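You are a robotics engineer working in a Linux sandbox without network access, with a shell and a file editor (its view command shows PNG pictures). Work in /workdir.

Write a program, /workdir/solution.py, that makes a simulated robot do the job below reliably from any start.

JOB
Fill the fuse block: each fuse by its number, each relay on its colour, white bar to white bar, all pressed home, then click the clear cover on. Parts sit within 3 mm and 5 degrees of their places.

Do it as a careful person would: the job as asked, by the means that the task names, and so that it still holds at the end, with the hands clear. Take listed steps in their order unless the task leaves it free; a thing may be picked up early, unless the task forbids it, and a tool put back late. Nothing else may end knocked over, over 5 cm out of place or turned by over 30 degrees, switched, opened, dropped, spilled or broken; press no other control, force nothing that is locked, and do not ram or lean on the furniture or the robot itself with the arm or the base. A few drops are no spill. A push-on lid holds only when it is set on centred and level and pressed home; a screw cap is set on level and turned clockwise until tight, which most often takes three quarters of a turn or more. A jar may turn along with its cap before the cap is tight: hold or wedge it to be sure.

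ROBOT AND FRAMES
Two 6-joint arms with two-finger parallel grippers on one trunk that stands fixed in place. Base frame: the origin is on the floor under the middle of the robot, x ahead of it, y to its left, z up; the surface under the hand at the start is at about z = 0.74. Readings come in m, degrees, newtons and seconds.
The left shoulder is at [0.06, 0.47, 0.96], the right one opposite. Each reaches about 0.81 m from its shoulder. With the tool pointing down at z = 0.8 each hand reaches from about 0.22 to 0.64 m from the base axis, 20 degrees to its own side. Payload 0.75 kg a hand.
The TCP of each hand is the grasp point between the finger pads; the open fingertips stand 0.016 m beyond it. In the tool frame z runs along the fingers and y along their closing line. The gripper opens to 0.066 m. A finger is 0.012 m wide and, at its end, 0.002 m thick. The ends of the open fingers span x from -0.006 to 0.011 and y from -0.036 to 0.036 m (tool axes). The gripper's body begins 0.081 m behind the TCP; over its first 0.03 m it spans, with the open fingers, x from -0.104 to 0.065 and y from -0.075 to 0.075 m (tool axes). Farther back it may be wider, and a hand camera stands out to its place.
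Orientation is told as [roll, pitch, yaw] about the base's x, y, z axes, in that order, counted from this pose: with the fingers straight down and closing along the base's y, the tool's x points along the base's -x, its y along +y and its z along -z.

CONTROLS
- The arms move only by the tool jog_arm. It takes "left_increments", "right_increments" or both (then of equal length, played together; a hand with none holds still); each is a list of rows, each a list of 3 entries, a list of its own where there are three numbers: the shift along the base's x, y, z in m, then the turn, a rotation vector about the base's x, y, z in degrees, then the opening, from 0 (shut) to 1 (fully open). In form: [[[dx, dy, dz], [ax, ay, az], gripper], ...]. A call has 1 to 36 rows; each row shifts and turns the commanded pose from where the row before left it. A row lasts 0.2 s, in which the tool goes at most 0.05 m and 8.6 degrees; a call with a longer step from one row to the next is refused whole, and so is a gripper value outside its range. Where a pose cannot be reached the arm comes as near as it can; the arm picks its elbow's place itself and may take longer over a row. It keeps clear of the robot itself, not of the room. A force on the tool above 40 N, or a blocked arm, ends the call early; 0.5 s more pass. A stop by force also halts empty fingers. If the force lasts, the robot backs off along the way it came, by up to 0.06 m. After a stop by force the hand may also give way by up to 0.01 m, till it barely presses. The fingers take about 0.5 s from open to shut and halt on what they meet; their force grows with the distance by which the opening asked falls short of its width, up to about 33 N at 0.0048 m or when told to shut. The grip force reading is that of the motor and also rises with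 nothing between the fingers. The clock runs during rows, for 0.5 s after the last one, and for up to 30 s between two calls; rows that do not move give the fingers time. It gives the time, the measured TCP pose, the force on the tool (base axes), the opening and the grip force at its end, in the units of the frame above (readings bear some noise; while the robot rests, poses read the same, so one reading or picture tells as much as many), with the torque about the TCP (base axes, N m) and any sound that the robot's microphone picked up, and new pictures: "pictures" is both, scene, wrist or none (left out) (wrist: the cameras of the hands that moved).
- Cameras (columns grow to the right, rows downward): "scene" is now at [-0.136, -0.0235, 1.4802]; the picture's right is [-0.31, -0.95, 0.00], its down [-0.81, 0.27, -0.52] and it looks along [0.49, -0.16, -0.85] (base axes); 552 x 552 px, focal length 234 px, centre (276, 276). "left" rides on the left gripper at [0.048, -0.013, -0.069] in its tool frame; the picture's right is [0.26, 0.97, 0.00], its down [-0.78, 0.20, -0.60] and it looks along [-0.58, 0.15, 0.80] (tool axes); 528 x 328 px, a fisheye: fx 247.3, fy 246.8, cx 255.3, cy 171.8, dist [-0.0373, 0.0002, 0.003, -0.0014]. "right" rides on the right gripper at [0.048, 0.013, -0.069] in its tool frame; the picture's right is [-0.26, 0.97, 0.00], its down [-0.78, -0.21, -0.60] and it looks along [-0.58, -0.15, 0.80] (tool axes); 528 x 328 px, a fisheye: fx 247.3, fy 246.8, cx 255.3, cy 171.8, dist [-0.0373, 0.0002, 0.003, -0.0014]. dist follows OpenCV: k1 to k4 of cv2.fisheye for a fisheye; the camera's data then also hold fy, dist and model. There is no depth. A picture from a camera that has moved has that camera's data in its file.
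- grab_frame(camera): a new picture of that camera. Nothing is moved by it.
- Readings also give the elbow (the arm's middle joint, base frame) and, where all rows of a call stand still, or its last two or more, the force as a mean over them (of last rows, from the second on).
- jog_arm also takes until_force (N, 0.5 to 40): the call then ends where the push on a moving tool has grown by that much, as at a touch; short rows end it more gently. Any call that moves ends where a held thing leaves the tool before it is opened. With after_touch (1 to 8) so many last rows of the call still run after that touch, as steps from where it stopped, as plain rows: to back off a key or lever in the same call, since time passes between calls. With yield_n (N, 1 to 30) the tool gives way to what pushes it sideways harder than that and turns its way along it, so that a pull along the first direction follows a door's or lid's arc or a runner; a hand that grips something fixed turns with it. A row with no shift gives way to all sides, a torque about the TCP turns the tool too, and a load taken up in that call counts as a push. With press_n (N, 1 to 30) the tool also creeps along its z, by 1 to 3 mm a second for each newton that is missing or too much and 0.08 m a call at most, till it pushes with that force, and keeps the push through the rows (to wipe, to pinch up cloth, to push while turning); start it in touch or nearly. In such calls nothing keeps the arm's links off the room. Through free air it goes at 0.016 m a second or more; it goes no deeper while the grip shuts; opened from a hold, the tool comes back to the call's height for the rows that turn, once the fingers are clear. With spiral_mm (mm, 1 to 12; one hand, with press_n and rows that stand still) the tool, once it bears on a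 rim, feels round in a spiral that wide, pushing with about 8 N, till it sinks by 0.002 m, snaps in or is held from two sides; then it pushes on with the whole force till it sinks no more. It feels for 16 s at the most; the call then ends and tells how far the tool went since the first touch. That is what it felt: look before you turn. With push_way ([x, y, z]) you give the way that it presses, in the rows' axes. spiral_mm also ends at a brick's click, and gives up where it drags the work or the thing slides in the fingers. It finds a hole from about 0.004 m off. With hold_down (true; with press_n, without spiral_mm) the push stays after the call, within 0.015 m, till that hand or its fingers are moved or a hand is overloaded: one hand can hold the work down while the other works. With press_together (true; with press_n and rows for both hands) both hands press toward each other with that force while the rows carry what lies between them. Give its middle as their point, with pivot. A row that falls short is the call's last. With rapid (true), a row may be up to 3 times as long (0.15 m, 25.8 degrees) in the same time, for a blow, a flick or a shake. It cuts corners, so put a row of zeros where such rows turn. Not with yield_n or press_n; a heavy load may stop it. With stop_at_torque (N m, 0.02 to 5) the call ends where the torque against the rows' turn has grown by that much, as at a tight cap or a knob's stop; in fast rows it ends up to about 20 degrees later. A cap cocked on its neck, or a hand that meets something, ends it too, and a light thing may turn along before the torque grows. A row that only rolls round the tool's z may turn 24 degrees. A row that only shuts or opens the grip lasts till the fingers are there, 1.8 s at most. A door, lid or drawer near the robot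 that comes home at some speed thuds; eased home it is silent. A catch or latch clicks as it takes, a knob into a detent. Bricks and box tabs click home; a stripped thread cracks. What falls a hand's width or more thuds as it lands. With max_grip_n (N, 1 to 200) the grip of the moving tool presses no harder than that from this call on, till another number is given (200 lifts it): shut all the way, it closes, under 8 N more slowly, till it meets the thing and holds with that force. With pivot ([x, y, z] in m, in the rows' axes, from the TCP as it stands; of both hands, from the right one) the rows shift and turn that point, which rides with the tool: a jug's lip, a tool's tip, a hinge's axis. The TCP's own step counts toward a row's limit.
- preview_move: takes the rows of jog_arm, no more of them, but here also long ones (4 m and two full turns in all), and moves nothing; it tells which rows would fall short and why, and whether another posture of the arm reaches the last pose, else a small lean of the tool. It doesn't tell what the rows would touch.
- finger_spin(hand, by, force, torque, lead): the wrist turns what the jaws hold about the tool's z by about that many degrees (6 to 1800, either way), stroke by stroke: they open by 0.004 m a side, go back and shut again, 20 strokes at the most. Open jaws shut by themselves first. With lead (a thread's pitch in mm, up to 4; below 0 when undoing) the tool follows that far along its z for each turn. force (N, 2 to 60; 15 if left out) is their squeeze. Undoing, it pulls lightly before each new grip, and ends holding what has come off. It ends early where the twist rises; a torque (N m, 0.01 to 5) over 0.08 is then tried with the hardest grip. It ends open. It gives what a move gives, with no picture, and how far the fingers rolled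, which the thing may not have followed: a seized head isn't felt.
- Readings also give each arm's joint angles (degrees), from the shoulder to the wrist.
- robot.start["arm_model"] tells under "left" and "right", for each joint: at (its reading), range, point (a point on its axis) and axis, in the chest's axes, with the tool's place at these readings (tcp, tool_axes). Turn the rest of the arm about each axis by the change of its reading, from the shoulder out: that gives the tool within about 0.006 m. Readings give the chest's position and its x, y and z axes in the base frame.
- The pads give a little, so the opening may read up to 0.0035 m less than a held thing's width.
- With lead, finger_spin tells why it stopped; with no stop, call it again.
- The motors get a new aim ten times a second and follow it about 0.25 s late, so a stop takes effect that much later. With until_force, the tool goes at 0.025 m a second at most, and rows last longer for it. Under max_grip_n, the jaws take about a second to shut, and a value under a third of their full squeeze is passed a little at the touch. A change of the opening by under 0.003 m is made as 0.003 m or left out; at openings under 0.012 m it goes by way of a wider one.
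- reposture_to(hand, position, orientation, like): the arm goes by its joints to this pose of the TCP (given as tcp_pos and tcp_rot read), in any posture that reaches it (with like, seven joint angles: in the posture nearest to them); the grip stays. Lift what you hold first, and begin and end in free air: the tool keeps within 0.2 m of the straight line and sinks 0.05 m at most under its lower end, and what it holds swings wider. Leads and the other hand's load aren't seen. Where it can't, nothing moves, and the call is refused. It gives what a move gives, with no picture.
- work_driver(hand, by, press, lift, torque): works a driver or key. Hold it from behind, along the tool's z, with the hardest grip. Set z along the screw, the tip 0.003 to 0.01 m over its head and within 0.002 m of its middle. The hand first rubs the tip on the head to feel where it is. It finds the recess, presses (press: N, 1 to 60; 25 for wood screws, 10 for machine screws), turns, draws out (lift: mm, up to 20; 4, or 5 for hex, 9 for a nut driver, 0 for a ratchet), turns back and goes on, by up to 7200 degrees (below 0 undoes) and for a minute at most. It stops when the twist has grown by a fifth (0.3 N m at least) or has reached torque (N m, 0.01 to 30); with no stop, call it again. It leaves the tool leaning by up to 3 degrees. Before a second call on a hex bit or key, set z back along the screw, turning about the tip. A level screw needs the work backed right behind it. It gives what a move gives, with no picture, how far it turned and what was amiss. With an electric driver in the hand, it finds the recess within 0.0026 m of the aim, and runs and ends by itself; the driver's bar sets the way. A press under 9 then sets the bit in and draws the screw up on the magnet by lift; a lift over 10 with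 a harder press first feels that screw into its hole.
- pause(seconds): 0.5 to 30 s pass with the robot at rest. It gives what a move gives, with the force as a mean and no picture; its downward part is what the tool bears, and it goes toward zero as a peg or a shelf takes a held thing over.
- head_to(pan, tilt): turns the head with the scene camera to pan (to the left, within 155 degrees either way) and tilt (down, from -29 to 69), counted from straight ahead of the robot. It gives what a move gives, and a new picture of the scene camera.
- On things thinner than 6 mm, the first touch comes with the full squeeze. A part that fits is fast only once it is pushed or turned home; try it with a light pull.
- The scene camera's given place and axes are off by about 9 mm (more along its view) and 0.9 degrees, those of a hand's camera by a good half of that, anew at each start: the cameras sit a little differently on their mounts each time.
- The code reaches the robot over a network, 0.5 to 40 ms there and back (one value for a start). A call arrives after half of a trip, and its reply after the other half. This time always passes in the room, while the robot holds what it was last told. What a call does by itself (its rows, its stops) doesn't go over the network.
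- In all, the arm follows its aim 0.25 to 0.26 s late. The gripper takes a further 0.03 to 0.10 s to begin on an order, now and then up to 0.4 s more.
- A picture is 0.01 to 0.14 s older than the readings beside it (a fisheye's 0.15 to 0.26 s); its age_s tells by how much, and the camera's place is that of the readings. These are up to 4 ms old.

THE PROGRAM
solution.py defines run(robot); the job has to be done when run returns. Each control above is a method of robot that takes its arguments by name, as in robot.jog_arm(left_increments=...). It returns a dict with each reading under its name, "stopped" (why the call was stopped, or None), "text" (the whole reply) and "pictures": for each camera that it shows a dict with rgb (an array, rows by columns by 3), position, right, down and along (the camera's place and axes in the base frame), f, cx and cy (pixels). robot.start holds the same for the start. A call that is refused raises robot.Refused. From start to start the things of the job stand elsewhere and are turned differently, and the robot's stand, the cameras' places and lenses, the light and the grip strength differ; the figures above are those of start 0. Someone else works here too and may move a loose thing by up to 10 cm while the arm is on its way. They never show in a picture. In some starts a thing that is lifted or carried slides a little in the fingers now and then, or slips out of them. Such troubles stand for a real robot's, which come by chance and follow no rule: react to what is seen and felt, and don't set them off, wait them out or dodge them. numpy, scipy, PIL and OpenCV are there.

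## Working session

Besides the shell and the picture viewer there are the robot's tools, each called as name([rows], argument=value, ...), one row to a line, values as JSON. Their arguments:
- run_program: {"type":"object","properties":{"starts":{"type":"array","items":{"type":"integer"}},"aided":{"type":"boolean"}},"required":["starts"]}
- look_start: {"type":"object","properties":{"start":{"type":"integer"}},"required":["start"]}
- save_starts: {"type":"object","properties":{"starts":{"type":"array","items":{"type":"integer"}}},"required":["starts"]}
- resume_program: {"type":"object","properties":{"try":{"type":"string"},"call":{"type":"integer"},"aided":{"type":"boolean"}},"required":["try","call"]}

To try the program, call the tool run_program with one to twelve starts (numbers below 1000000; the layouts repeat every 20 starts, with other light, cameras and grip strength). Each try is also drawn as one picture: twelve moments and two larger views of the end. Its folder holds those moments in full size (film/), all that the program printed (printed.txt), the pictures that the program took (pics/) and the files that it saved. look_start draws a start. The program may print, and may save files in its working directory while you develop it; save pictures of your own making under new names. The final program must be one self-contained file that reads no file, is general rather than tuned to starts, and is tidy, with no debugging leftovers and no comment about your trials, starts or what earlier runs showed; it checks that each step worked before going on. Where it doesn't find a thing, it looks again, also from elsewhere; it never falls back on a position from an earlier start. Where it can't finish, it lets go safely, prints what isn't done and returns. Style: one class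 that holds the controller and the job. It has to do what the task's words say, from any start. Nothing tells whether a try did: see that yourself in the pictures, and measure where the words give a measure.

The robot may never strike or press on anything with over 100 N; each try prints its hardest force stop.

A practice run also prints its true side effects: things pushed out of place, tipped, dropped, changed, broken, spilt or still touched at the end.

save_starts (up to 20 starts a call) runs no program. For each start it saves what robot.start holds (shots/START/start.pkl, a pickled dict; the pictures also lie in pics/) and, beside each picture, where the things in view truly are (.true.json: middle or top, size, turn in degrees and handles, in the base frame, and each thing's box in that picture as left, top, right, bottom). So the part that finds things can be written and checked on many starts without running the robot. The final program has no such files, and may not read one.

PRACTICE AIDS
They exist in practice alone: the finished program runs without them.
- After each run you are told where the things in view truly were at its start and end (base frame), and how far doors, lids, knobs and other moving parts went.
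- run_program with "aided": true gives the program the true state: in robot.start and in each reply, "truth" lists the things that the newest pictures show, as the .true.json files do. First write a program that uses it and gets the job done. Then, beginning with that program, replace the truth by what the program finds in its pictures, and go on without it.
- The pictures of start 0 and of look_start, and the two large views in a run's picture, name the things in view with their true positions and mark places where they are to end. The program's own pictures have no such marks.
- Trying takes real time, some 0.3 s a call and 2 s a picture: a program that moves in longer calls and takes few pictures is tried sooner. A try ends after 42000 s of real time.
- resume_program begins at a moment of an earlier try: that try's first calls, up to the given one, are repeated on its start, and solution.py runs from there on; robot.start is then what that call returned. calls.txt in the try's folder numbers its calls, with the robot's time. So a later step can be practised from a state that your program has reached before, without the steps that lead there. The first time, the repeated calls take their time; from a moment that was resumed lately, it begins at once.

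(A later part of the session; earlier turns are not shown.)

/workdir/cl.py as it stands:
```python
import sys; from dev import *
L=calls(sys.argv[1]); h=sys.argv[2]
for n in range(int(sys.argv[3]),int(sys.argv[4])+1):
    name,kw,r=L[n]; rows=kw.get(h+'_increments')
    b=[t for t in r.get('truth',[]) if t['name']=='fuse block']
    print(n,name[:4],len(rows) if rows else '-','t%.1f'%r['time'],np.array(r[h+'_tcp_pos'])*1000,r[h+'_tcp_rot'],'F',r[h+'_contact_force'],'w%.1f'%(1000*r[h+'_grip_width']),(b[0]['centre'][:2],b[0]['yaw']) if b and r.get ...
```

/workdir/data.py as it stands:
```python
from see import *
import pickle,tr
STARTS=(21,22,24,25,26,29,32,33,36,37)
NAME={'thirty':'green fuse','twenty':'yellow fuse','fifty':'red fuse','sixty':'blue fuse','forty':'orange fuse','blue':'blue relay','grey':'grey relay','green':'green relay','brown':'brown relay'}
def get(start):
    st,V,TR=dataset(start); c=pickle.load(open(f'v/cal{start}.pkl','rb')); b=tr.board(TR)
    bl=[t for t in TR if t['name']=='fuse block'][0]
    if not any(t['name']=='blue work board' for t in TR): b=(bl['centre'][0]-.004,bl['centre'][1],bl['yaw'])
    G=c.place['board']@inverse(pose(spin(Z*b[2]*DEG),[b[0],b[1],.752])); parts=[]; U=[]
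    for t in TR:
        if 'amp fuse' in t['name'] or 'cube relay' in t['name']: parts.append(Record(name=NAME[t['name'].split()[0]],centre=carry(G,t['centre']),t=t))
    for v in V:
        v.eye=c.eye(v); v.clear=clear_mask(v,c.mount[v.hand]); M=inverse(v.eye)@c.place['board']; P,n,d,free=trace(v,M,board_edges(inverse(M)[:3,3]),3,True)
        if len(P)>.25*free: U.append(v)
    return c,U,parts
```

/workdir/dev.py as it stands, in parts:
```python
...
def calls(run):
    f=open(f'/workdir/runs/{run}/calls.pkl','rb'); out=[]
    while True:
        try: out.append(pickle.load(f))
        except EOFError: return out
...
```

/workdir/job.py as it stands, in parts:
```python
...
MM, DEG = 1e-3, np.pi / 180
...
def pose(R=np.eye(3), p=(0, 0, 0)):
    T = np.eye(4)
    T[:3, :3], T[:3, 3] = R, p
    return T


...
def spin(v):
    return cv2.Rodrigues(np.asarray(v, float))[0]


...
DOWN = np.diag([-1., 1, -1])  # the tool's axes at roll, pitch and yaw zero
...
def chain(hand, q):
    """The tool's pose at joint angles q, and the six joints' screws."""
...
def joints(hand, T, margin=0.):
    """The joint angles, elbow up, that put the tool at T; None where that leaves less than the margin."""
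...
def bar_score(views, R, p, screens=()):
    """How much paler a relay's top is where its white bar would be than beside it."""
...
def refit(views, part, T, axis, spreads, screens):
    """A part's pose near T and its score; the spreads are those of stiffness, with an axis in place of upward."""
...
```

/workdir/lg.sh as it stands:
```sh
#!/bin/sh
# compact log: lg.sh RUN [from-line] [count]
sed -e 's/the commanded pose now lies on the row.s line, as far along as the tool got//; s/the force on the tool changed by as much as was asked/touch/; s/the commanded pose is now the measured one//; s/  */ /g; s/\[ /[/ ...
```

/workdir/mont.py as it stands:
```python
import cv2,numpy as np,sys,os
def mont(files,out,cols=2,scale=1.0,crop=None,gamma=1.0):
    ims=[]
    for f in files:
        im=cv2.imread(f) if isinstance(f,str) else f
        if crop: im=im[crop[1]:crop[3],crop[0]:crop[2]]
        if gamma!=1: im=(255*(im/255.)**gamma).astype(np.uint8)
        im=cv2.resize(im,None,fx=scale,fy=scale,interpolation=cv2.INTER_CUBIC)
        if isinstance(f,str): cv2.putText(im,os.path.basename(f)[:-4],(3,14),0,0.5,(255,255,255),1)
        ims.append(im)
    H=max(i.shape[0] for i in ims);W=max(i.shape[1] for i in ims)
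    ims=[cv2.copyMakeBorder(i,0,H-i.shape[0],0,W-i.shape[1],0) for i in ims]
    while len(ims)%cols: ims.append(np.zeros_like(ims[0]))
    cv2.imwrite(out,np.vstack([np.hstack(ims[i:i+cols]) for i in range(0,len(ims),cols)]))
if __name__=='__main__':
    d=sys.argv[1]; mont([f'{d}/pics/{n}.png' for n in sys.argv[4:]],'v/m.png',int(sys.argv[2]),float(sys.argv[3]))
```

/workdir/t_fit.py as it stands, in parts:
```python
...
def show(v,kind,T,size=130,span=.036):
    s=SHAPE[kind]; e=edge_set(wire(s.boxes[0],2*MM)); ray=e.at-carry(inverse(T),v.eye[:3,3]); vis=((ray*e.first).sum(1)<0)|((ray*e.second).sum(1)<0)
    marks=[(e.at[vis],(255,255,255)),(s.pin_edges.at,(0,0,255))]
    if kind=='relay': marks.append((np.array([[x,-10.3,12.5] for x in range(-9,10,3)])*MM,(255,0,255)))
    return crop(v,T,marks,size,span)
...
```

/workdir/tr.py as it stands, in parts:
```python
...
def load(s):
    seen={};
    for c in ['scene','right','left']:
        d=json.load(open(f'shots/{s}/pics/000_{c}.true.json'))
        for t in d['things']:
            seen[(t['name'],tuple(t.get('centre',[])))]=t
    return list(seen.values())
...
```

```bash
cd /workdir && cat > jl.py <<'E'
import sys
from job import *
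from dev import *
np.set_printoptions(precision=2,suppress=True,linewidth=200)
def told(r,h): return pose(Rotation.from_euler('xyz',r[h+'_tcp_rot'],degrees=True).as_matrix()@DOWN,r[h+'_tcp_pos'])
def series(run,h):
    C=calls(run); aim=None; out=[]; prev=None
    for i,(n,kw,r) in enumerate(C):
        if h+'_tcp_pos' not in r: continue
        if n=='reposture_to' and kw['hand']==h: aim=pose(Rotation.from_euler('xyz',kw['orientation'],degrees=True).as_matrix()@DOWN,kw['position']); ok=True
        aims=[]
        if n=='jog_arm' and h+'_increments' in kw and aim is not None:
            a0=aim
            for d,a,g in kw[h+'_increments']: aim=pose(spin(np.array(a)*DEG)@aim[:3,:3],aim[:3,3]+d); aims.append(aim)
            if r['stopped']: aim=told(r,h); ok=False
            qa=joints(h,aim); q=joints(h,told(r,h))
            if qa is not None and q is not None: out.append(Record(i=i,n=len(aims),qa=qa,q=q,qr=np.array(r[h+'_joint angles'])[[0,1,3,4,5,6]]*DEG,q0=prev,qa0=joints(h,a0),ok=ok,F=np.array(r[h+'_contact_force']),w=r[h+'_grip_width'],aims=aims,T=told(r,h),kw=kw))
        prev=joints(h,told(r,h))
    return out
if __name__=='__main__':
    for s in series(sys.argv[1],sys.argv[2]):
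        if int(sys.argv[3])<=s.i<=int(sys.argv[4]): print(s.i,'%2d'%s.n,'daim',(s.qa-s.qa0)/DEG,'dq',(s.q-s.q0)/DEG,'aim-q',(s.qa-s.q)/DEG)
E
python3 jl.py 021_start67 left 139 149;python3 jl.py 021_start67 left 232 240; python3 jl.py 021_start67 right 339 347
```

```text
139  1 daim [0. 0. 0. 0. 0. 0.] dq [ 0.01  0.    0.02 -0.   -0.03  0.01] aim-q [-0.22  0.05  0.74 -0.13 -1.3   0.05]
140  2 daim [-2.12  1.6  -2.36  0.   -0.31 -2.1 ] dq [-1.78  1.69 -1.52 -0.   -0.43 -1.77] aim-q [-0.56 -0.04 -0.1  -0.12 -1.18 -0.28]
141  5 daim [ 0.    6.18  1.89  0.03 -6.91  0.16] dq [-0.06  6.    1.2  -0.15 -6.93 -0.19] aim-q [-0.49  0.14  0.59  0.06 -1.16  0.07]
142  1 daim [-0. -0.  0.  0. -0. -0.] dq [ 0.03  0.04 -0.02 -0.08  0.06  0.1 ] aim-q [-0.53  0.1   0.61  0.15 -1.23 -0.03]
143  1 daim [-0.18  0.24  0.22  0.25 -0.3   0.  ] dq [-0.31  0.12  0.36  0.44 -0.34 -0.27] aim-q [-0.4   0.22  0.47 -0.05 -1.19  0.24]
144  1 daim [ 0.    0.17  0.   -0.53 -0.3   0.33] dq [ 0.01  0.28  0.09 -0.25 -0.33  0.23] aim-q [-0.41  0.11  0.38 -0.32 -1.16  0.35]
145  1 daim [ 0.    0.   -1.09 -0.   -0.25  0.  ] dq [-0.02  0.03 -0.29 -0.37 -0.64  0.29] aim-q [-0.4   0.08 -0.42  0.05 -0.77  0.06]
146  1 daim [ 0.   -0.    1.23  0.39  0.51  0.  ] dq [0.01 0.05 0.41 0.13 0.49 0.41] aim-q [-0.41  0.03  0.39  0.31 -0.75 -0.35]
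147  5 daim [ 0.27  1.89 -1.18  0.16 -2.46 -0.44] dq [-0.    1.66 -0.66  0.1  -2.3  -0.07] aim-q [-0.13  0.27 -0.14  0.36 -0.9  -0.73]
148  1 daim [0. 0. 0. 0. 0. 0.] dq [-0.03  0.03 -0.04  0.44 -0.   -0.8 ] aim-q [-0.1   0.23 -0.1  -0.08 -0.9   0.07]
149  9 daim [-0.03 -9.23 -1.4  -0.04  9.06  0.17] dq [ 0.04 -7.85 -1.34 -0.45  9.05  0.32] aim-q [-0.17 -1.15 -0.16  0.33 -0.9  -0.08]
232  2 daim [-2.14  1.14 -2.28  0.42 -0.16 -1.7 ] dq [-1.96  1.21 -1.63  0.29  0.25 -1.13] aim-q [-0.6  -0.11 -0.1   0.12 -1.39 -0.54]
233  5 daim [-0.93  5.38  1.51 -2.08 -5.72  1.83] dq [-1.06  5.22  0.88 -1.54 -5.93  1.15] aim-q [-0.47  0.05  0.53 -0.42 -1.18  0.14]
234  1 daim [ 0.  0.  0. -0. -0.  0.] dq [-0.    0.02  0.02 -0.01 -0.06 -0.08] aim-q [-0.47  0.03  0.52 -0.41 -1.12  0.22]
235  1 daim [-0.15  0.22  0.2  -0.13 -0.3   0.  ] dq [-0.07  0.2   0.3  -0.19 -0.51  0.07] aim-q [-0.54  0.05  0.42 -0.35 -0.91  0.15]
236  1 daim [-0.1   0.1   0.    0.   -0.28 -0.  ] dq [-0.04  0.14 -0.02 -0.07 -0.02  0.03] aim-q [-0.6   0.01  0.44 -0.29 -1.17  0.12]
237  1 daim [-0.08 -0.    0.02 -0.   -0.27  0.  ] dq [-0.02  0.22 -0.02 -0.23 -0.29  0.29] aim-q [-0.66 -0.21  0.47 -0.06 -1.15 -0.18]
238  1 daim [-0.07 -1.21  0.04  0.36 -0.09 -0.5 ] dq [-0.   -0.25  0.18  0.09 -0.21  0.01] aim-q [-0.72 -1.18  0.34  0.21 -1.04 -0.68]
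239  6 daim [-0.41  3.39 -1.23 -1.04 -2.    0.84] dq [-0.42  2.22 -0.78 -0.75 -1.54  0.07] aim-q [-0.71  0.   -0.12 -0.08 -1.5   0.09]
240  1 daim [0. 0. 0. 0. 0. 0.] dq [-0.2  -0.01  0.02  0.14 -0.6  -0.11] aim-q [-0.51  0.01 -0.14 -0.22 -0.89  0.2 ]
339  1 daim [ 1.16 -2.98  4.29 -0.47 -2.27  1.97] dq [ 0.79 -1.42  3.47 -0.43 -2.37  1.76] aim-q [ 0.33 -2.31  0.12 -0.17 -0.18  0.48]
340  4 daim [-0.24  4.42  2.04  0.22 -4.62  0.  ] dq [ 0.07  2.4   2.61 -0.02 -4.85  0.24] aim-q [ 0.02 -0.3  -0.44  0.08  0.05  0.25]
341  1 daim [-0.3  -0.   -1.1   0.    0.38  0.  ] dq [-0.03  0.45 -0.56 -0.05  0.42 -0.01] aim-q [-0.25 -0.75 -0.98  0.13  0.    0.26]
342  1 daim [ 0.   -1.93 -0.03 -0.    0.   -0.  ] dq [-0.05 -0.47  0.06  0.04 -0.12  0.06] aim-q [-0.2  -2.22 -1.07  0.09  0.13  0.2 ]
343  1 daim [ 0.    2.01 -0.07 -0.    0.    0.  ] dq [-0.02  0.2  -0.22  0.09 -0.16 -0.05] aim-q [-0.19 -0.4  -0.92 -0.01  0.28  0.25]
344  1 daim [ 0.    0.06  1.16 -0.   -0.04  0.  ] dq [-0.01  0.13  0.53  0.01  0.01  0.06] aim-q [-0.17 -0.47 -0.29 -0.02  0.23  0.19]
345  1 daim [ 0.52  0.   -1.35  0.    0.12 -0.  ] dq [-0.01  0.11 -0.34 -0.05  0.09  0.02] aim-q [ 0.36 -0.58 -1.31  0.03  0.26  0.17]
346  6 daim [-0.11  1.24  1.56 -0.04 -2.08 -0.34] dq [ 0.05  1.43  0.55  0.08 -1.39 -0.17] aim-q [ 0.2  -0.77 -0.29 -0.09 -0.43 -0.  ]
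347  1 daim [0. 0. 0. 0. 0. 0.] dq [ 0.16 -0.06  0.1  -0.14 -0.66  0.01] aim-q [ 0.03 -0.7  -0.39  0.05  0.23 -0.01]
```

```bash
cd /workdir && cat > jl2.py <<'E'
from jl import *
def model(h,q,way):
    T, screws = chain(h, q)
    lever = (screws[:3] + np.cross(screws[3:].T, T[:3, 3] - .1 * T[:3, 2]).T)[2]
    return np.array([.05, 2.55 * lever[1], 1.85 * lever[2], 0, .05, 0]),np.array([.27, 1.65 * abs(lever[1]), .55, .19, .19, .25])
for run in sys.argv[1:]:
  for h in SIDE:
    S=series(run,h); D=np.array([(s.q-s.qr)/DEG for s in S]); print(run,h,len(S),'q-qr mean',D.mean(0),'sd',D.std(0))
    R=[]
    for s in S:
        if not s.ok or s.n>12 : continue
        sag,fr=model(h,s.q,0); da=(s.qa-s.qa0)/DEG; dq=(s.q-s.q0)/DEG
        last=(s.qa-joints(h,s.aims[max(-4,-len(s.aims))]))/DEG if s.n>1 and joints(h,s.aims[max(-4,-len(s.aims))]) is not None else da
        r=(s.qa-s.q)/DEG-sag; sg=np.sign(dq); ok=(np.abs(dq)>.3)&(np.sign(last)==sg)&(np.abs(s.F[2])<9)
        R.append(np.where(ok,r,np.nan).tolist()+np.where(ok,sg,np.nan).tolist()+fr.tolist())
    R=np.array(R)
    for j in range(6):
        print('   J%d'%(j+1),*['%+d: n%d res %.2f sd %.2f'%(d,(R[:,6+j]==d).sum(),np.median((R[:,j]-d*R[:,12+j])[R[:,6+j]==d]),1.48*np.median(np.abs((x:=(R[:,j]-d*R[:,12+j])[R[:,6+j]==d])-np.median(x)))) for d in (-1,1)])
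E
python3 jl2.py 021_start67 021_start73 021_start60 2>&1 | grep -v Warn
```

```text
021_start67 right 491 q-qr mean [ 0.03 -0.04  0.07 -0.   -0.05  0.07] sd [0.04 0.05 0.07 0.07 0.07 0.07]
   J1 -1: n27 res -0.00 sd 0.08 +1: n41 res -0.05 sd 0.11
   J2 -1: n47 res 0.13 sd 0.16 +1: n69 res -0.01 sd 0.19
   J3 -1: n68 res 0.19 sd 0.27 +1: n69 res -0.05 sd 0.24
   J4 -1: n23 res 0.21 sd 0.21 +1: n58 res 0.07 sd 0.30
   J5 -1: n78 res -0.10 sd 0.27 +1: n44 res -0.19 sd 0.25
   J6 -1: n50 res 0.04 sd 0.26 +1: n28 res -0.05 sd 0.38
021_start67 left 359 q-qr mean [ 0.03 -0.03  0.04 -0.01 -0.02  0.08] sd [0.04 0.04 0.05 0.08 0.06 0.09]
   J1 -1: n20 res -0.17 sd 0.21 +1: n31 res -0.12 sd 0.10
   J2 -1: n27 res 0.07 sd 0.27 +1: n70 res 0.26 sd 0.22
   J3 -1: n78 res 0.28 sd 0.27 +1: n53 res -0.08 sd 0.24
   J4 -1: n40 res 0.23 sd 0.23 +1: n51 res 0.03 sd 0.49
   J5 -1: n82 res -0.13 sd 0.34 +1: n34 res -0.36 sd 0.31
   J6 -1: n51 res -0.10 sd 0.37 +1: n40 res -0.11 sd 0.38
021_start73 right 258 q-qr mean [ 0.03 -0.04  0.07 -0.01 -0.07  0.07] sd [0.04 0.04 0.07 0.08 0.06 0.08]
   J1 -1: n25 res -0.19 sd 0.30 +1: n34 res -0.19 sd 0.23
   J2 -1: n27 res 0.19 sd 0.19 +1: n47 res 0.09 sd 0.16
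   J3 -1: n49 res 0.08 sd 0.42 +1: n35 res 0.14 sd 0.19
   J4 -1: n22 res 0.17 sd 0.13 +1: n47 res -0.03 sd 0.27
   J5 -1: n38 res 0.01 sd 0.28 +1: n49 res -0.22 sd 0.32
   J6 -1: n48 res -0.06 sd 0.37 +1: n24 res -0.10 sd 0.48
021_start73 left 327 q-qr mean [ 0.03 -0.04  0.06 -0.01 -0.03  0.07] sd [0.04 0.04 0.06 0.07 0.07 0.08]
   J1 -1: n22 res -0.12 sd 0.16 +1: n26 res -0.27 sd 0.20
   J2 -1: n27 res 0.12 sd 0.14 +1: n49 res 0.13 sd 0.18
   J3 -1: n58 res 0.01 sd 0.30 +1: n40 res -0.28 sd 0.18
   J4 -1: n37 res 0.08 sd 0.19 +1: n31 res -0.06 sd 0.19
   J5 -1: n58 res 0.08 sd 0.26 +1: n32 res -0.17 sd 0.26
   J6 -1: n36 res -0.21 sd 0.31 +1: n29 res 0.06 sd 0.28
021_start60 right 319 q-qr mean [ 0.03 -0.04  0.06 -0.03 -0.05  0.09] sd [0.04 0.04 0.06 0.06 0.06 0.07]
   J1 -1: n14 res -0.23 sd 0.11 +1: n31 res -0.13 sd 0.12
   J2 -1: n32 res 0.13 sd 0.14 +1: n60 res 0.03 sd 0.14
   J3 -1: n54 res -0.04 sd 0.18 +1: n45 res -0.24 sd 0.17
   J4 -1: n24 res 0.19 sd 0.20 +1: n31 res 0.02 sd 0.25
   J5 -1: n60 res 0.07 sd 0.23 +1: n46 res -0.08 sd 0.21
   J6 -1: n25 res -0.17 sd 0.28 +1: n41 res -0.09 sd 0.22
021_start60 left 135 q-qr mean [ 0.03 -0.03  0.05  0.   -0.02  0.07] sd [0.03 0.04 0.06 0.06 0.07 0.05]
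   J1 -1: n10 res 0.06 sd 0.13 +1: n7 res -0.08 sd 0.07
   J2 -1: n14 res 0.01 sd 0.28 +1: n13 res -0.12 sd 0.15
   J3 -1: n10 res 0.10 sd 0.20 +1: n18 res -0.16 sd 0.18
   J4 -1: n13 res 0.04 sd 0.11 +1: n6 res -0.03 sd 0.11
   J5 -1: n21 res 0.13 sd 0.22 +1: n7 res -0.17 sd 0.17
   J6 -1: n15 res -0.04 sd 0.13 +1: n2 res -0.13 sd 0.25
```

```bash
cd /workdir && cat > jl3.py <<'E'
from jl import *
def model(h,q):
    T, screws = chain(h, q)
    lever = (screws[:3] + np.cross(screws[3:].T, T[:3, 3] - .1 * T[:3, 2]).T)[2]
    return np.array([.05, 2.55 * lever[1], 1.85 * lever[2], 0, .05, 0]),np.array([.27, 1.65 * abs(lever[1]), .55, .19, .19, .25]),lever
ALL=[]
for run in ['021_start67','021_start73','021_start60','020_start60','020_start67']:
  for h in SIDE:
    S=series(run,h); R=[]
    for s in S:
        sag,fr,lv=model(h,s.q); da=(s.qa-s.qa0)/DEG; dq=(s.q-s.q0)/DEG
        b=joints(h,s.aims[max(-3,-len(s.aims))]) if s.n>2 else None
        last=(s.qa-b)/DEG if b is not None else da
        r=(s.qa-s.q)/DEG-sag; sg=np.sign(last); ok=(np.abs(dq)>.12)&(np.sign(dq)==sg)&(np.abs(last)>.1)&s.ok&(abs(s.F[2])<8.5)
        R.append((s.n,np.abs(dq).max(),r,sg,ok,fr,np.abs(dq),s.i,lv,s.q,run,h))
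    ALL.append(R)
import pickle; pickle.dump(ALL,open('v/jl.pkl','wb'))
for fs in (1,.8,.6,.4):
 for g,gd in ((0,0),(.3,0),(.6,0),(1,0),(.4,.3)):
  E=[[] for j in range(6)]
  for R in ALL:
    b=np.zeros(6); d=np.zeros(6)
    for n,mx,r,sg,ok,fr,dq,*_ in R:
        e=r-sg*(fr*fs+d)-b
        for j in range(6):
            if ok[j] and mx<8: E[j].append(e[j])
        b+=ok*g*np.clip(e,-.7,.7); d+=ok*gd*np.clip(e,-.3,.3)*sg*.3
  print(fs,g,gd,np.array([np.mean(np.abs(np.clip(e,-1,1))) for e in E]))
E
python3 jl3.py
```

```text
1 0 0 [0.16 0.18 0.24 0.26 0.24 0.29]
1 0.3 0 [0.1  0.12 0.21 0.28 0.2  0.3 ]
1 0.6 0 [0.11 0.12 0.22 0.28 0.21 0.31]
1 1 0 [0.13 0.14 0.27 0.3  0.24 0.32]
1 0.4 0.3 [0.1  0.12 0.17 0.28 0.2  0.31]
0.8 0 0 [0.17 0.23 0.22 0.26 0.24 0.31]
0.8 0.3 0 [0.13 0.15 0.17 0.27 0.19 0.31]
0.8 0.6 0 [0.13 0.16 0.18 0.27 0.2  0.32]
0.8 1 0 [0.14 0.19 0.2  0.29 0.22 0.34]
0.8 0.4 0.3 [0.1  0.12 0.17 0.28 0.2  0.31]
0.6 0 0 [0.19 0.34 0.24 0.26 0.24 0.33]
0.6 0.3 0 [0.16 0.25 0.2  0.27 0.19 0.33]
0.6 0.6 0 [0.16 0.26 0.21 0.27 0.2  0.33]
0.6 1 0 [0.18 0.3  0.23 0.28 0.22 0.35]
0.6 0.4 0.3 [0.11 0.13 0.17 0.28 0.2  0.31]
0.4 0 0 [0.22 0.47 0.29 0.27 0.25 0.35]
0.4 0.3 0 [0.2  0.36 0.28 0.27 0.2  0.35]
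0.4 0.6 0 [0.2  0.37 0.3  0.27 0.2  0.35]
0.4 1 0 [0.21 0.4  0.34 0.28 0.22 0.38]
0.4 0.4 0.3 [0.11 0.14 0.17 0.28 0.2  0.31]
```

```bash
cd /workdir && cat > jl4.py <<'E'
from jl import *
# joints whose aim did not change in a short call: how much do they move?
D=[];A=[]
for run in ['021_start67','021_start73','021_start60','020_start60','020_start67']:
  for h in SIDE:
    for s in series(run,h):
        da=(s.qa-s.qa0)/DEG; dq=(s.q-s.q0)/DEG
        if s.ok and s.n==1 and np.abs(da).max()>.01 and abs(s.F[2])<8: D.append(np.r_[da,dq,(s.qa-s.q)/DEG,s.q[4]/DEG])
D=np.array(D); print(len(D))
for j in range(6):
    m=np.abs(D[:,j])<.01; print('J%d still n%d dq sd %.2f'%(j+1,m.sum(),D[m,6+j].std()),np.percentile(np.abs(D[m,6+j]),[50,75,90,97]))
    X_=np.c_[D[m][:,:12]]; X_=np.delete(X_,[j,6+j],1); c=np.linalg.lstsq(X_,D[m,6+j],rcond=None)[0]; print('   ',c,'res %.2f'%(D[m,6+j]-X_@c).std())
E
python3 jl4.py
```

```text
345
J1 still n162 dq sd 0.07 [0.03 0.05 0.1  0.15]
    [ 0.    0.01  0.04  0.06 -0.03 -0.01 -0.05 -0.04 -0.07  0.02] res 0.06
J2 still n124 dq sd 0.12 [0.07 0.17 0.26 0.37]
    [-0.02  0.04 -0.04  0.11 -0.01 -0.01 -0.31  0.07 -0.02 -0.03] res 0.10
J3 still n56 dq sd 0.21 [0.11 0.21 0.31 0.54]
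    [ 0.24  0.07 -0.28  0.19 -0.17 -0.41 -0.93  0.08 -0.51 -0.  ] res 0.11
J4 still n187 dq sd 0.30 [0.1  0.2  0.39 0.94]
    [ 0.01  0.02  0.06  0.16  0.18 -0.22  0.05 -0.13 -0.17 -0.75] res 0.15
J5 still n146 dq sd 0.21 [0.14 0.25 0.36 0.51]
    [ 0.18  0.04  0.17  0.08  0.02  0.16 -0.16 -0.69  0.04 -0.03] res 0.15
J6 still n236 dq sd 0.31 [0.08 0.22 0.41 0.84]
    [ 0.14  0.03 -0.02  0.78 -0.02 -0.08  0.1   0.01 -0.84 -0.09] res 0.16
```

```bash
cd /workdir && ./lg.sh 021_start60 1 400 | grep -v bear | grep -n -B8 -A10 "take 164"; python3 cl.py 021_start60 left 153 165
```

```text
34- refit 125 hold sc 0.43 [0.1 -0.1 -0.1] [1.4 -0. 0.] err [2.7 -2.1 -0.7] tilt 2/0
35- block [0.2 0.1 0.] [0. -0. 0.1]
36- refit 127 hold sc 0.51 [-0.3 0.3 -0.5] [0.5 -0. -0.] err [2.6 -2.3 -0.7] tilt 0/1
37- block [0.1 -0.1 0.] [0. 0. -0.1]
38-inspect 144 t=253 blue fuse
39- plan blue fuse [261. 186. 744.] sc 1.14 lead 0.49 err [8.3 -1. 0.] tilt 90/88 l direct c3.9 lean0 sz29+9 roll0 bite7
40-pick 151 t=274 blue fuse
41- refit 153 pick sc 0.85 [0.1 -0.1 0.6] [0.7 0. 0.] err [8.5 -1.6 -0.1] tilt 90/88
42: take 164 [1.1 0.2 -51.] [0.1 -0. -0.1] w 38.1 F [-0.3 -1. -5.4]
43-!! 164 RuntimeError('the fingers did not shut on the right thing')
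44-inspect 167 t=291 blue fuse
45- plan blue fuse [339. 194. 744.] sc 1.09 lead 0.26 err [9.5 -2.2 0.] tilt 90/88 l direct c2.9 lean0 sz29+9 roll0 bite7
46-pick 180 t=328 blue fuse
47- refit 182 pick sc 0.88 [0.1 -0.4 0.6] [0.9 0.1 0.] err [9.4 -2.9 -0.] tilt 90/88
48- take 189 [-0.5 -0.6 -0.4] [0.1 0.2 -0.1] w 27.7 F [-0.7 3.3 6.1]
49- refit 191 hold sc 0.88 [1.3 0. 0.6] [-0.1 -6.6 0.] err [8.3 -3.6 -1.5] tilt 84/89
50-hand_over 191 t=346
51- refit 193 hold sc 0.95 [0.2 0.1 -0.] [-0. 0.7 0.] err [4.5 -5.5 -0.5] tilt 46/50
52- refit 198 hand_over sc 0.68 [-2.8 -1.2 -0.2] [0.1 -3.7 -0.] err [4. -2.6 -0.4] tilt 42/50
153 jog_ 1 t277.9 [247.8 214.8 807.1] [1.8, -3.7, 118.5] F [0.6, -1.0, 3.3] w37.8 ([0.336, -0.255], -89.0)
154 jog_ 2 t278.9 [253.5 201.6 803.5] [1.7, -3.4, 117.5] F [-4.7, 6.5, 2.1] w37.8 
155 jog_ 4 t280.2 [253.1 203.  765.1] [1.6, -3.3, 117.8] F [1.7, -2.2, 3.3] w37.8 
156 jog_ 1 t280.9 [254.2 201.6 765.9] [1.5, -3.4, 117.9] F [-2.4, 2.5, -5.3] w37.8 
157 jog_ 1 t281.6 [254.8 202.6 765.3] [1.6, -3.3, 117.9] F [3.7, -7.0, -4.0] w37.8 
158 jog_ 1 t282.3 [254.5 203.2 764.9] [1.6, -3.3, 117.9] F [3.9, -7.4, -5.3] w37.8 
159 jog_ 1 t283.1 [253.7 202.  766.6] [1.5, -3.1, 117.6] F [-0.7, 1.9, -4.8] w37.8 
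160 jog_ 1 t283.8 [256.1 201.8 767.4] [1.7, -2.9, 118.1] F [-1.8, 1.8, -5.8] w37.8 
161 jog_ 5 t285.6 [255.2 203.8 755.8] [1.4, -3.0, 118.2] F [1.9, -2.1, 3.6] w37.8 
162 jog_ 1 t286.5 [255.5 204.3 755.7] [1.3, -3.1, 118.0] F [0.0, 2.0, 6.0] w0.0 
163 jog_ 1 t287.4 [252.3 202.9 755.7] [1.4, -3.3, 117.8] F [-0.8, 1.8, 7.2] w37.2 
164 jog_ 6 t289.2 [254.6 200.8 806.3] [1.6, -3.2, 117.8] F [-0.3, -1.0, -5.4] w38.1 
165 repo - t289.9 [255.5 200.2 807.4] [1.7, -2.9, 117.7] F [0.2, -3.1, -6.1] w38.1 
```

```bash
cd /workdir && for r in 021_start60 021_start67 021_start73; do ./lg.sh $r 1 900 | grep -E "refit .* hold" | awk -v r=$r '$5<0.53 {print r, $0}' | cut -c5-; done; sed -n 1,30p t_fit.py
```

```text
start60  refit 125 hold sc 0.43 [0.1 -0.1 -0.1] [1.4 -0. 0.] err [2.7 -2.1 -0.7] tilt 2/0
start60  refit 127 hold sc 0.51 [-0.3 0.3 -0.5] [0.5 -0. -0.] err [2.6 -2.3 -0.7] tilt 0/1
start60  refit 208 hold sc 0.40 [-0.1 2.7 1.6] [-0.2 -0. -0.] err [4.4 -1.6 2.6] tilt 0/3
start60  refit 210 hold sc 0.46 [-0.1 -2.4 -1.2] [-5.6 0. -0.] err [1.1 -1.8 1.5] tilt 6/3
start60  refit 249 hold sc 0.34 [0.1 -0.2 0.3] [0.3 0. 0.] err [0.8 -1.5 2.2] tilt 0/5
start60  refit 315 hold sc 0.49 [-0. -0.1 -0.1] [0.1 -0. 0.] err [1.9 -2.8 -0.7] tilt 0/0
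start67  refit 74 hold sc 0.44 [0.7 -0.1 -0.2] [-0.1 -2.1 0.] err [1.6 -1.3 -0.7] tilt 88/89
start67  refit 92 hold sc 0.52 [-0.3 -0.6 -0.9] [0.1 0. -0.1] err [0.3 -2. -1.4] tilt 38/41
start67  refit 150 hold sc 0.52 [0.8 -0.1 0.] [-0. -1.2 0.] err [1.2 -1.8 -0.7] tilt 89/89
start67  refit 349 hold sc 0.52 [-0. -0.7 -0.2] [0.8 0. -0.] err [0.5 -1.1 -0.9] tilt 1/1
start67  refit 613 hold sc 0.52 [-0. 0.8 -0.8] [-0.5 -0. -0.] err [-0.2 0.6 -1.4] tilt 1/1
start67  refit 761 hold sc 0.46 [0.4 0. -0.7] [0.1 1. -0.] err [0. -1.1 -2.] tilt 2/2
start67  refit 763 hold sc 0.28 [0. 0. -0.] [0. 0.3 -0.1] err [0.6 -1.1 -2.6] tilt 2/1
start67  refit 803 hold sc 0.34 [-0.1 -0.1 0.2] [0. 1.6 -0.] err [1.1 -1.1 -1.6] tilt 1/1
start67  refit 805 hold sc 0.44 [-0.1 0. 0.4] [0.1 1.5 -0.1] err [-0. -0.8 -1.7] tilt 1/1
start73  refit 43 hold sc 0.43 [-0.5 -0.1 0.] [-0. -0.7 -0.] err [-2.1 0.8 -0.] tilt 1/0
start73  refit 86 hold sc 0.52 [-0.1 0.1 -0.2] [0.3 0.1 -0.] err [-1.6 -0.5 -1.2] tilt 0/3
start73  refit 284 hold sc 0.41 [-1. -0. 0.2] [0. 0.2 0.] err [-1.5 0.6 -0.3] tilt 0/1
from job import *
import data,pickle,sys,time,tr
from mont import mont
np.set_printoptions(suppress=True,linewidth=170,precision=1)
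def convert(v):
    w=Record(hand=v.hand,rgb=v.rgb,eye=v.eye,maps={},clear=v.clear,focal=v.focal,centre=v.centre,dist=v.dist,q=v.q,width=v.width,tag=v.tag); return w
def crop(v,T,boxes,size=130,span=.036):
    c=T[:3,3]; z=unit(c-v.eye[:3,3]); x=unit(np.cross(v.eye[:3,1],z)); y=np.cross(z,x); g=np.linspace(-span,span,size)
    uv=sight(v,c+g[None,:,None]*x+g[:,None,None]*y); im=cv2.remap(v.rgb,uv,None,cv2.INTER_CUBIC)[...,::-1].astype(float)
    im=np.clip(im*min(2.5,max(1,150/(1+np.percentile(im,90)))),0,255).astype(np.uint8).copy(); D=length(c-v.eye[:3,3])
    for P,col in boxes:
        Q=carry(T,P)-v.eye[:3,3]; Q=Q/(Q@z)[:,None]*D
        for u in np.c_[Q@x,Q@y]/span*(size-1)/2+(size-1)/2:
            if 0<=u.min() and u.max()<size-1: im[int(round(u[1])),int(round(u[0]))]=col
    return im
def show(v,kind,T,size=130,span=.036):
    s=SHAPE[kind]; e=edge_set(wire(s.boxes[0],2*MM)); ray=e.at-carry(inverse(T),v.eye[:3,3]); vis=((ray*e.first).sum(1)<0)|((ray*e.second).sum(1)<0)
    marks=[(e.at[vis],(255,255,255)),(s.pin_edges.at,(0,0,255))]
    if kind=='relay': marks.append((np.array([[x,-10.3,12.5] for x in range(-9,10,3)])*MM,(255,0,255)))
    return crop(v,T,marks,size,span)
if __name__=='__main__':
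  ims=[]; close=int(sys.argv[1]); t0=time.time(); n=0; E=[]
  for start in data.STARTS:
    c,V,parts=data.get(start); S=[convert(v) for v in V if v.tag=='survey' or close and v.tag not in('block','cover')]; B=c.place['board']
    for q in parts:
        part=Record(colour=q.name.split()[0],kind=q.name.split()[1]); U=best_views(S,q.centre,7 if not close else 5)
        T,sc,lead=fit_part(U,part,q.centre+[.003,-.003,0],B,moved(B,RACKS)); n+=1
        e=(carry(T,[0,0,-SHAPE[part.kind].pin_length/2])-q.centre)/MM; tilt=np.degrees(np.arccos(T[2,2])); bad=length(e)>4 or abs(tilt-q.t['tilt'])>8; E.append((sc,lead))
        if bad or lead<.08 or sc<.55: print(start,'%-12s'%q.name,'sc %.2f lead %.2f'%(sc,lead),np.round(e,1),'%.0f/%d'%(tilt,q.t['tilt']),'BAD' if bad else '')
        if bad:
```

```bash
cd /workdir && python3 - <<'E'
from job import *
from dev import *
from t_fit import show
from mont import mont
import pickle
ims=[]
for run,n in (('021_start60',125),('021_start60',208),('021_start60',210),('021_start60',249),('021_start67',763),('021_start67',803)):
    V,part,T,axis,spreads,screens=pickle.load(open(f'runs/{run}/crops/{n:04d}.pkl','rb'))
    v=V[0]; ims.append(v.rgb[...,::-1].copy())
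mont(ims,'v/m.png',3)
E
```

```text
(no output)
```

View /workdir/v/m.png

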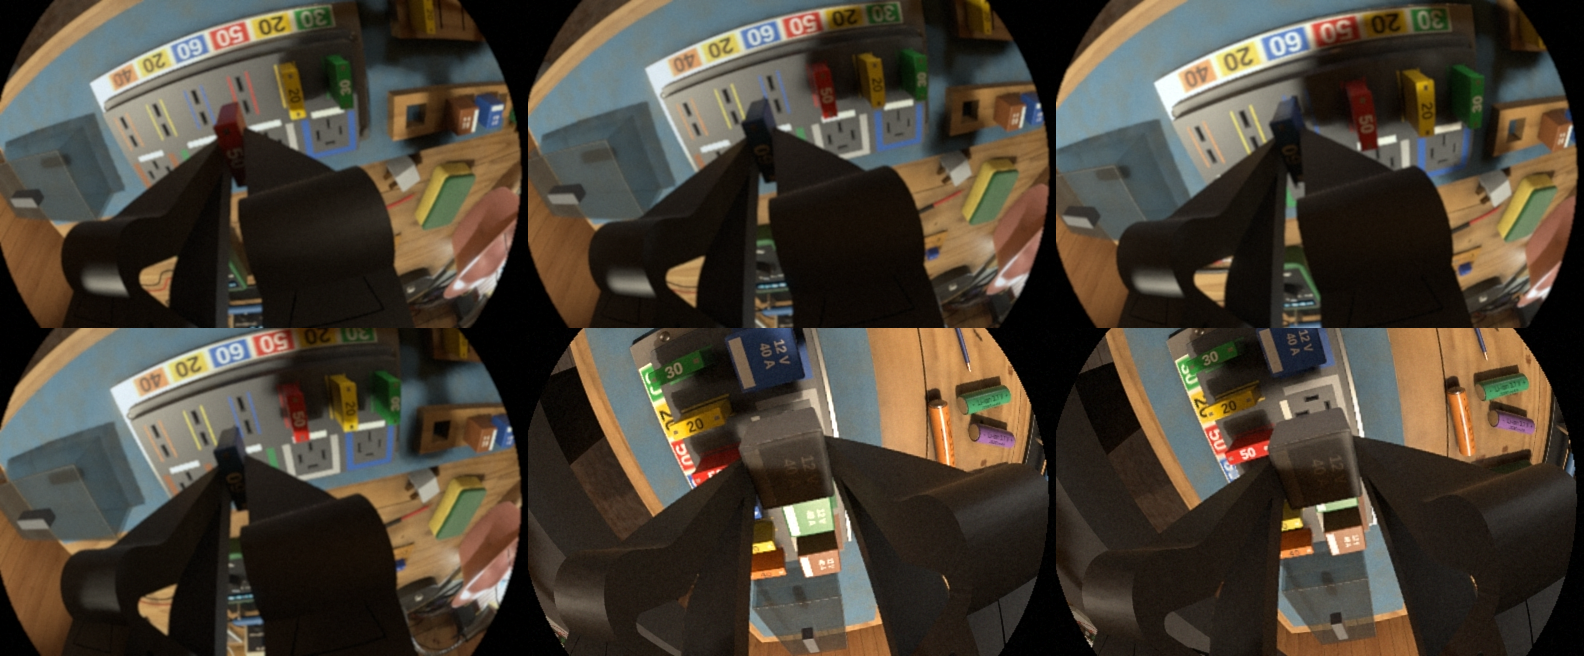

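```bash
cd /workdir && python3 - <<'E'
from job import *
from dev import *
from t_fit import show
from mont import mont
import pickle,glob
ims=[]
for run in ('021_start67','021_start60','020_start67','020_start60'):
  for f in sorted(glob.glob(f'runs/{run}/crops/*.pkl')):
    V,part,T,axis,spreads,screens=pickle.load(open(f,'rb'))
    if part.kind!='relay' or V[0].hand!='right' or len(V)>2: continue
    U,sc=refit(V,part,T,axis,spreads,screens)
    W=np.array([U@pose(spin(Z*a*DEG)) for a in range(0,360,90)])
    print(run,f[-8:-4],part.name,len(V),'w%.0f'%(V[0].width*1000),'tilt %.0f'%(np.arccos(U[2,2])/DEG),'sc %.2f'%sc,[np.round(100*bar_score([v],W[:,:3,:3],W[:,:3,3])) for v in V])
    if part.colour=='grey':
        for v in V: ims.append(show(v,'relay',U,200,.03))
mont(ims[:14],'v/m.png',7)
E
```

```text
021_start67 0494 blue relay 2 w41 tilt 47 sc 0.63 [array([-24., -15., -27., -15.]), array([ 47., -34., -34., -34.])]
021_start67 0503 blue relay 1 w27 tilt 47 sc 0.83 [array([ 42., -42., -31., -44.])]
021_start67 0504 blue relay 1 w27 tilt 47 sc 0.85 [array([ 42., -42., -31., -43.])]
021_start67 0506 blue relay 1 w27 tilt 1 sc 0.89 [array([ 42., -42., -31., -44.])]
021_start67 0508 blue relay 1 w27 tilt 1 sc 0.97 [array([ 42., -42., -31., -44.])]
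021_start67 0566 green relay 2 w41 tilt 51 sc 0.51 [array([-14.,  -7.,  -1.,  -9.]), array([-35., -35.,  47., -35.])]
021_start67 0574 green relay 1 w28 tilt 51 sc 0.78 [array([ 57., -34., -42., -37.])]
021_start67 0575 green relay 1 w28 tilt 51 sc 0.81 [array([ 57., -34., -39., -37.])]
021_start67 0578 green relay 1 w28 tilt 0 sc 0.61 [array([ 57., -34., -39., -37.])]
021_start67 0580 green relay 1 w28 tilt 0 sc 0.59 [array([ 57., -34., -39., -37.])]
021_start67 0645 brown relay 2 w41 tilt 46 sc 0.62 [array([-27., -18., -30., -15.]), array([ 47., -22., -35., -35.])]
021_start67 0655 brown relay 1 w27 tilt 46 sc 0.72 [array([ 38., -27., -31., -44.])]
021_start67 0656 brown relay 1 w27 tilt 46 sc 0.76 [array([ 42., -40., -34., -44.])]
021_start67 0658 brown relay 1 w27 tilt 1 sc 0.90 [array([ 42., -40., -34., -44.])]
021_start67 0660 brown relay 1 w27 tilt 0 sc 0.88 [array([ 43., -40., -34., -44.])]
021_start67 0686 grey relay 1 w37 tilt 90 sc 0.72 [array([  5., -14., -20., -20.])]
021_start67 0703 grey relay 1 w37 tilt 90 sc 0.79 [array([0., 0., 0., 0.])]
021_start67 0709 grey relay 1 w27 tilt 83 sc 0.74 [array([0., 0., 0., 0.])]
021_start67 0712 grey relay 1 w27 tilt 89 sc 0.57 [array([0., 0., 0., 0.])]
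021_start67 0745 grey relay 2 w41 tilt 47 sc 0.53 [array([ 29., -25., -31., -28.]), array([ 44., -32., -32.,  -1.])]
021_start67 0758 grey relay 1 w27 tilt 46 sc 0.54 [array([ 32., -41., -34., -27.])]
021_start67 0759 grey relay 1 w27 tilt 46 sc 0.61 [array([  7., -43., -33., -14.])]
021_start67 0761 grey relay 1 w27 tilt 2 sc 0.46 [array([-36., -43.,   4.,  14.])]
021_start67 0763 grey relay 1 w27 tilt 2 sc 0.28 [array([-36., -43., -11.,   3.])]
021_start67 0801 grey relay 1 w27 tilt 1 sc 0.71 [array([ 49., -43., -33.,   6.])]
021_start67 0803 grey relay 1 w27 tilt 1 sc 0.34 [array([-36., -43.,  29.,  -4.])]
021_start67 0805 grey relay 1 w27 tilt 1 sc 0.44 [array([-36., -43.,  42.,  -3.])]
021_start60 0412 blue relay 1 w37 tilt 0 sc 0.73 [array([ 44., -32., -32., -32.])]
021_start60 0420 blue relay 1 w27 tilt 1 sc 0.71 [array([ 51., -31., -40., -28.])]
021_start60 0421 blue relay 1 w27 tilt 1 sc 0.77 [array([ 51., -31., -39., -28.])]
021_start60 0423 blue relay 1 w27 tilt 3 sc 0.74 [array([ 50., -31., -39., -28.])]
021_start60 0425 blue relay 1 w27 tilt 2 sc 0.68 [array([ 50., -31., -39., -28.])]
021_start60 0452 grey relay 1 w37 tilt 90 sc 0.43 [array([0., 0., 0., 0.])]
021_start60 0463 grey relay 1 w37 tilt 90 sc 0.47 [array([-12.,   5., -30., -30.])]
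```

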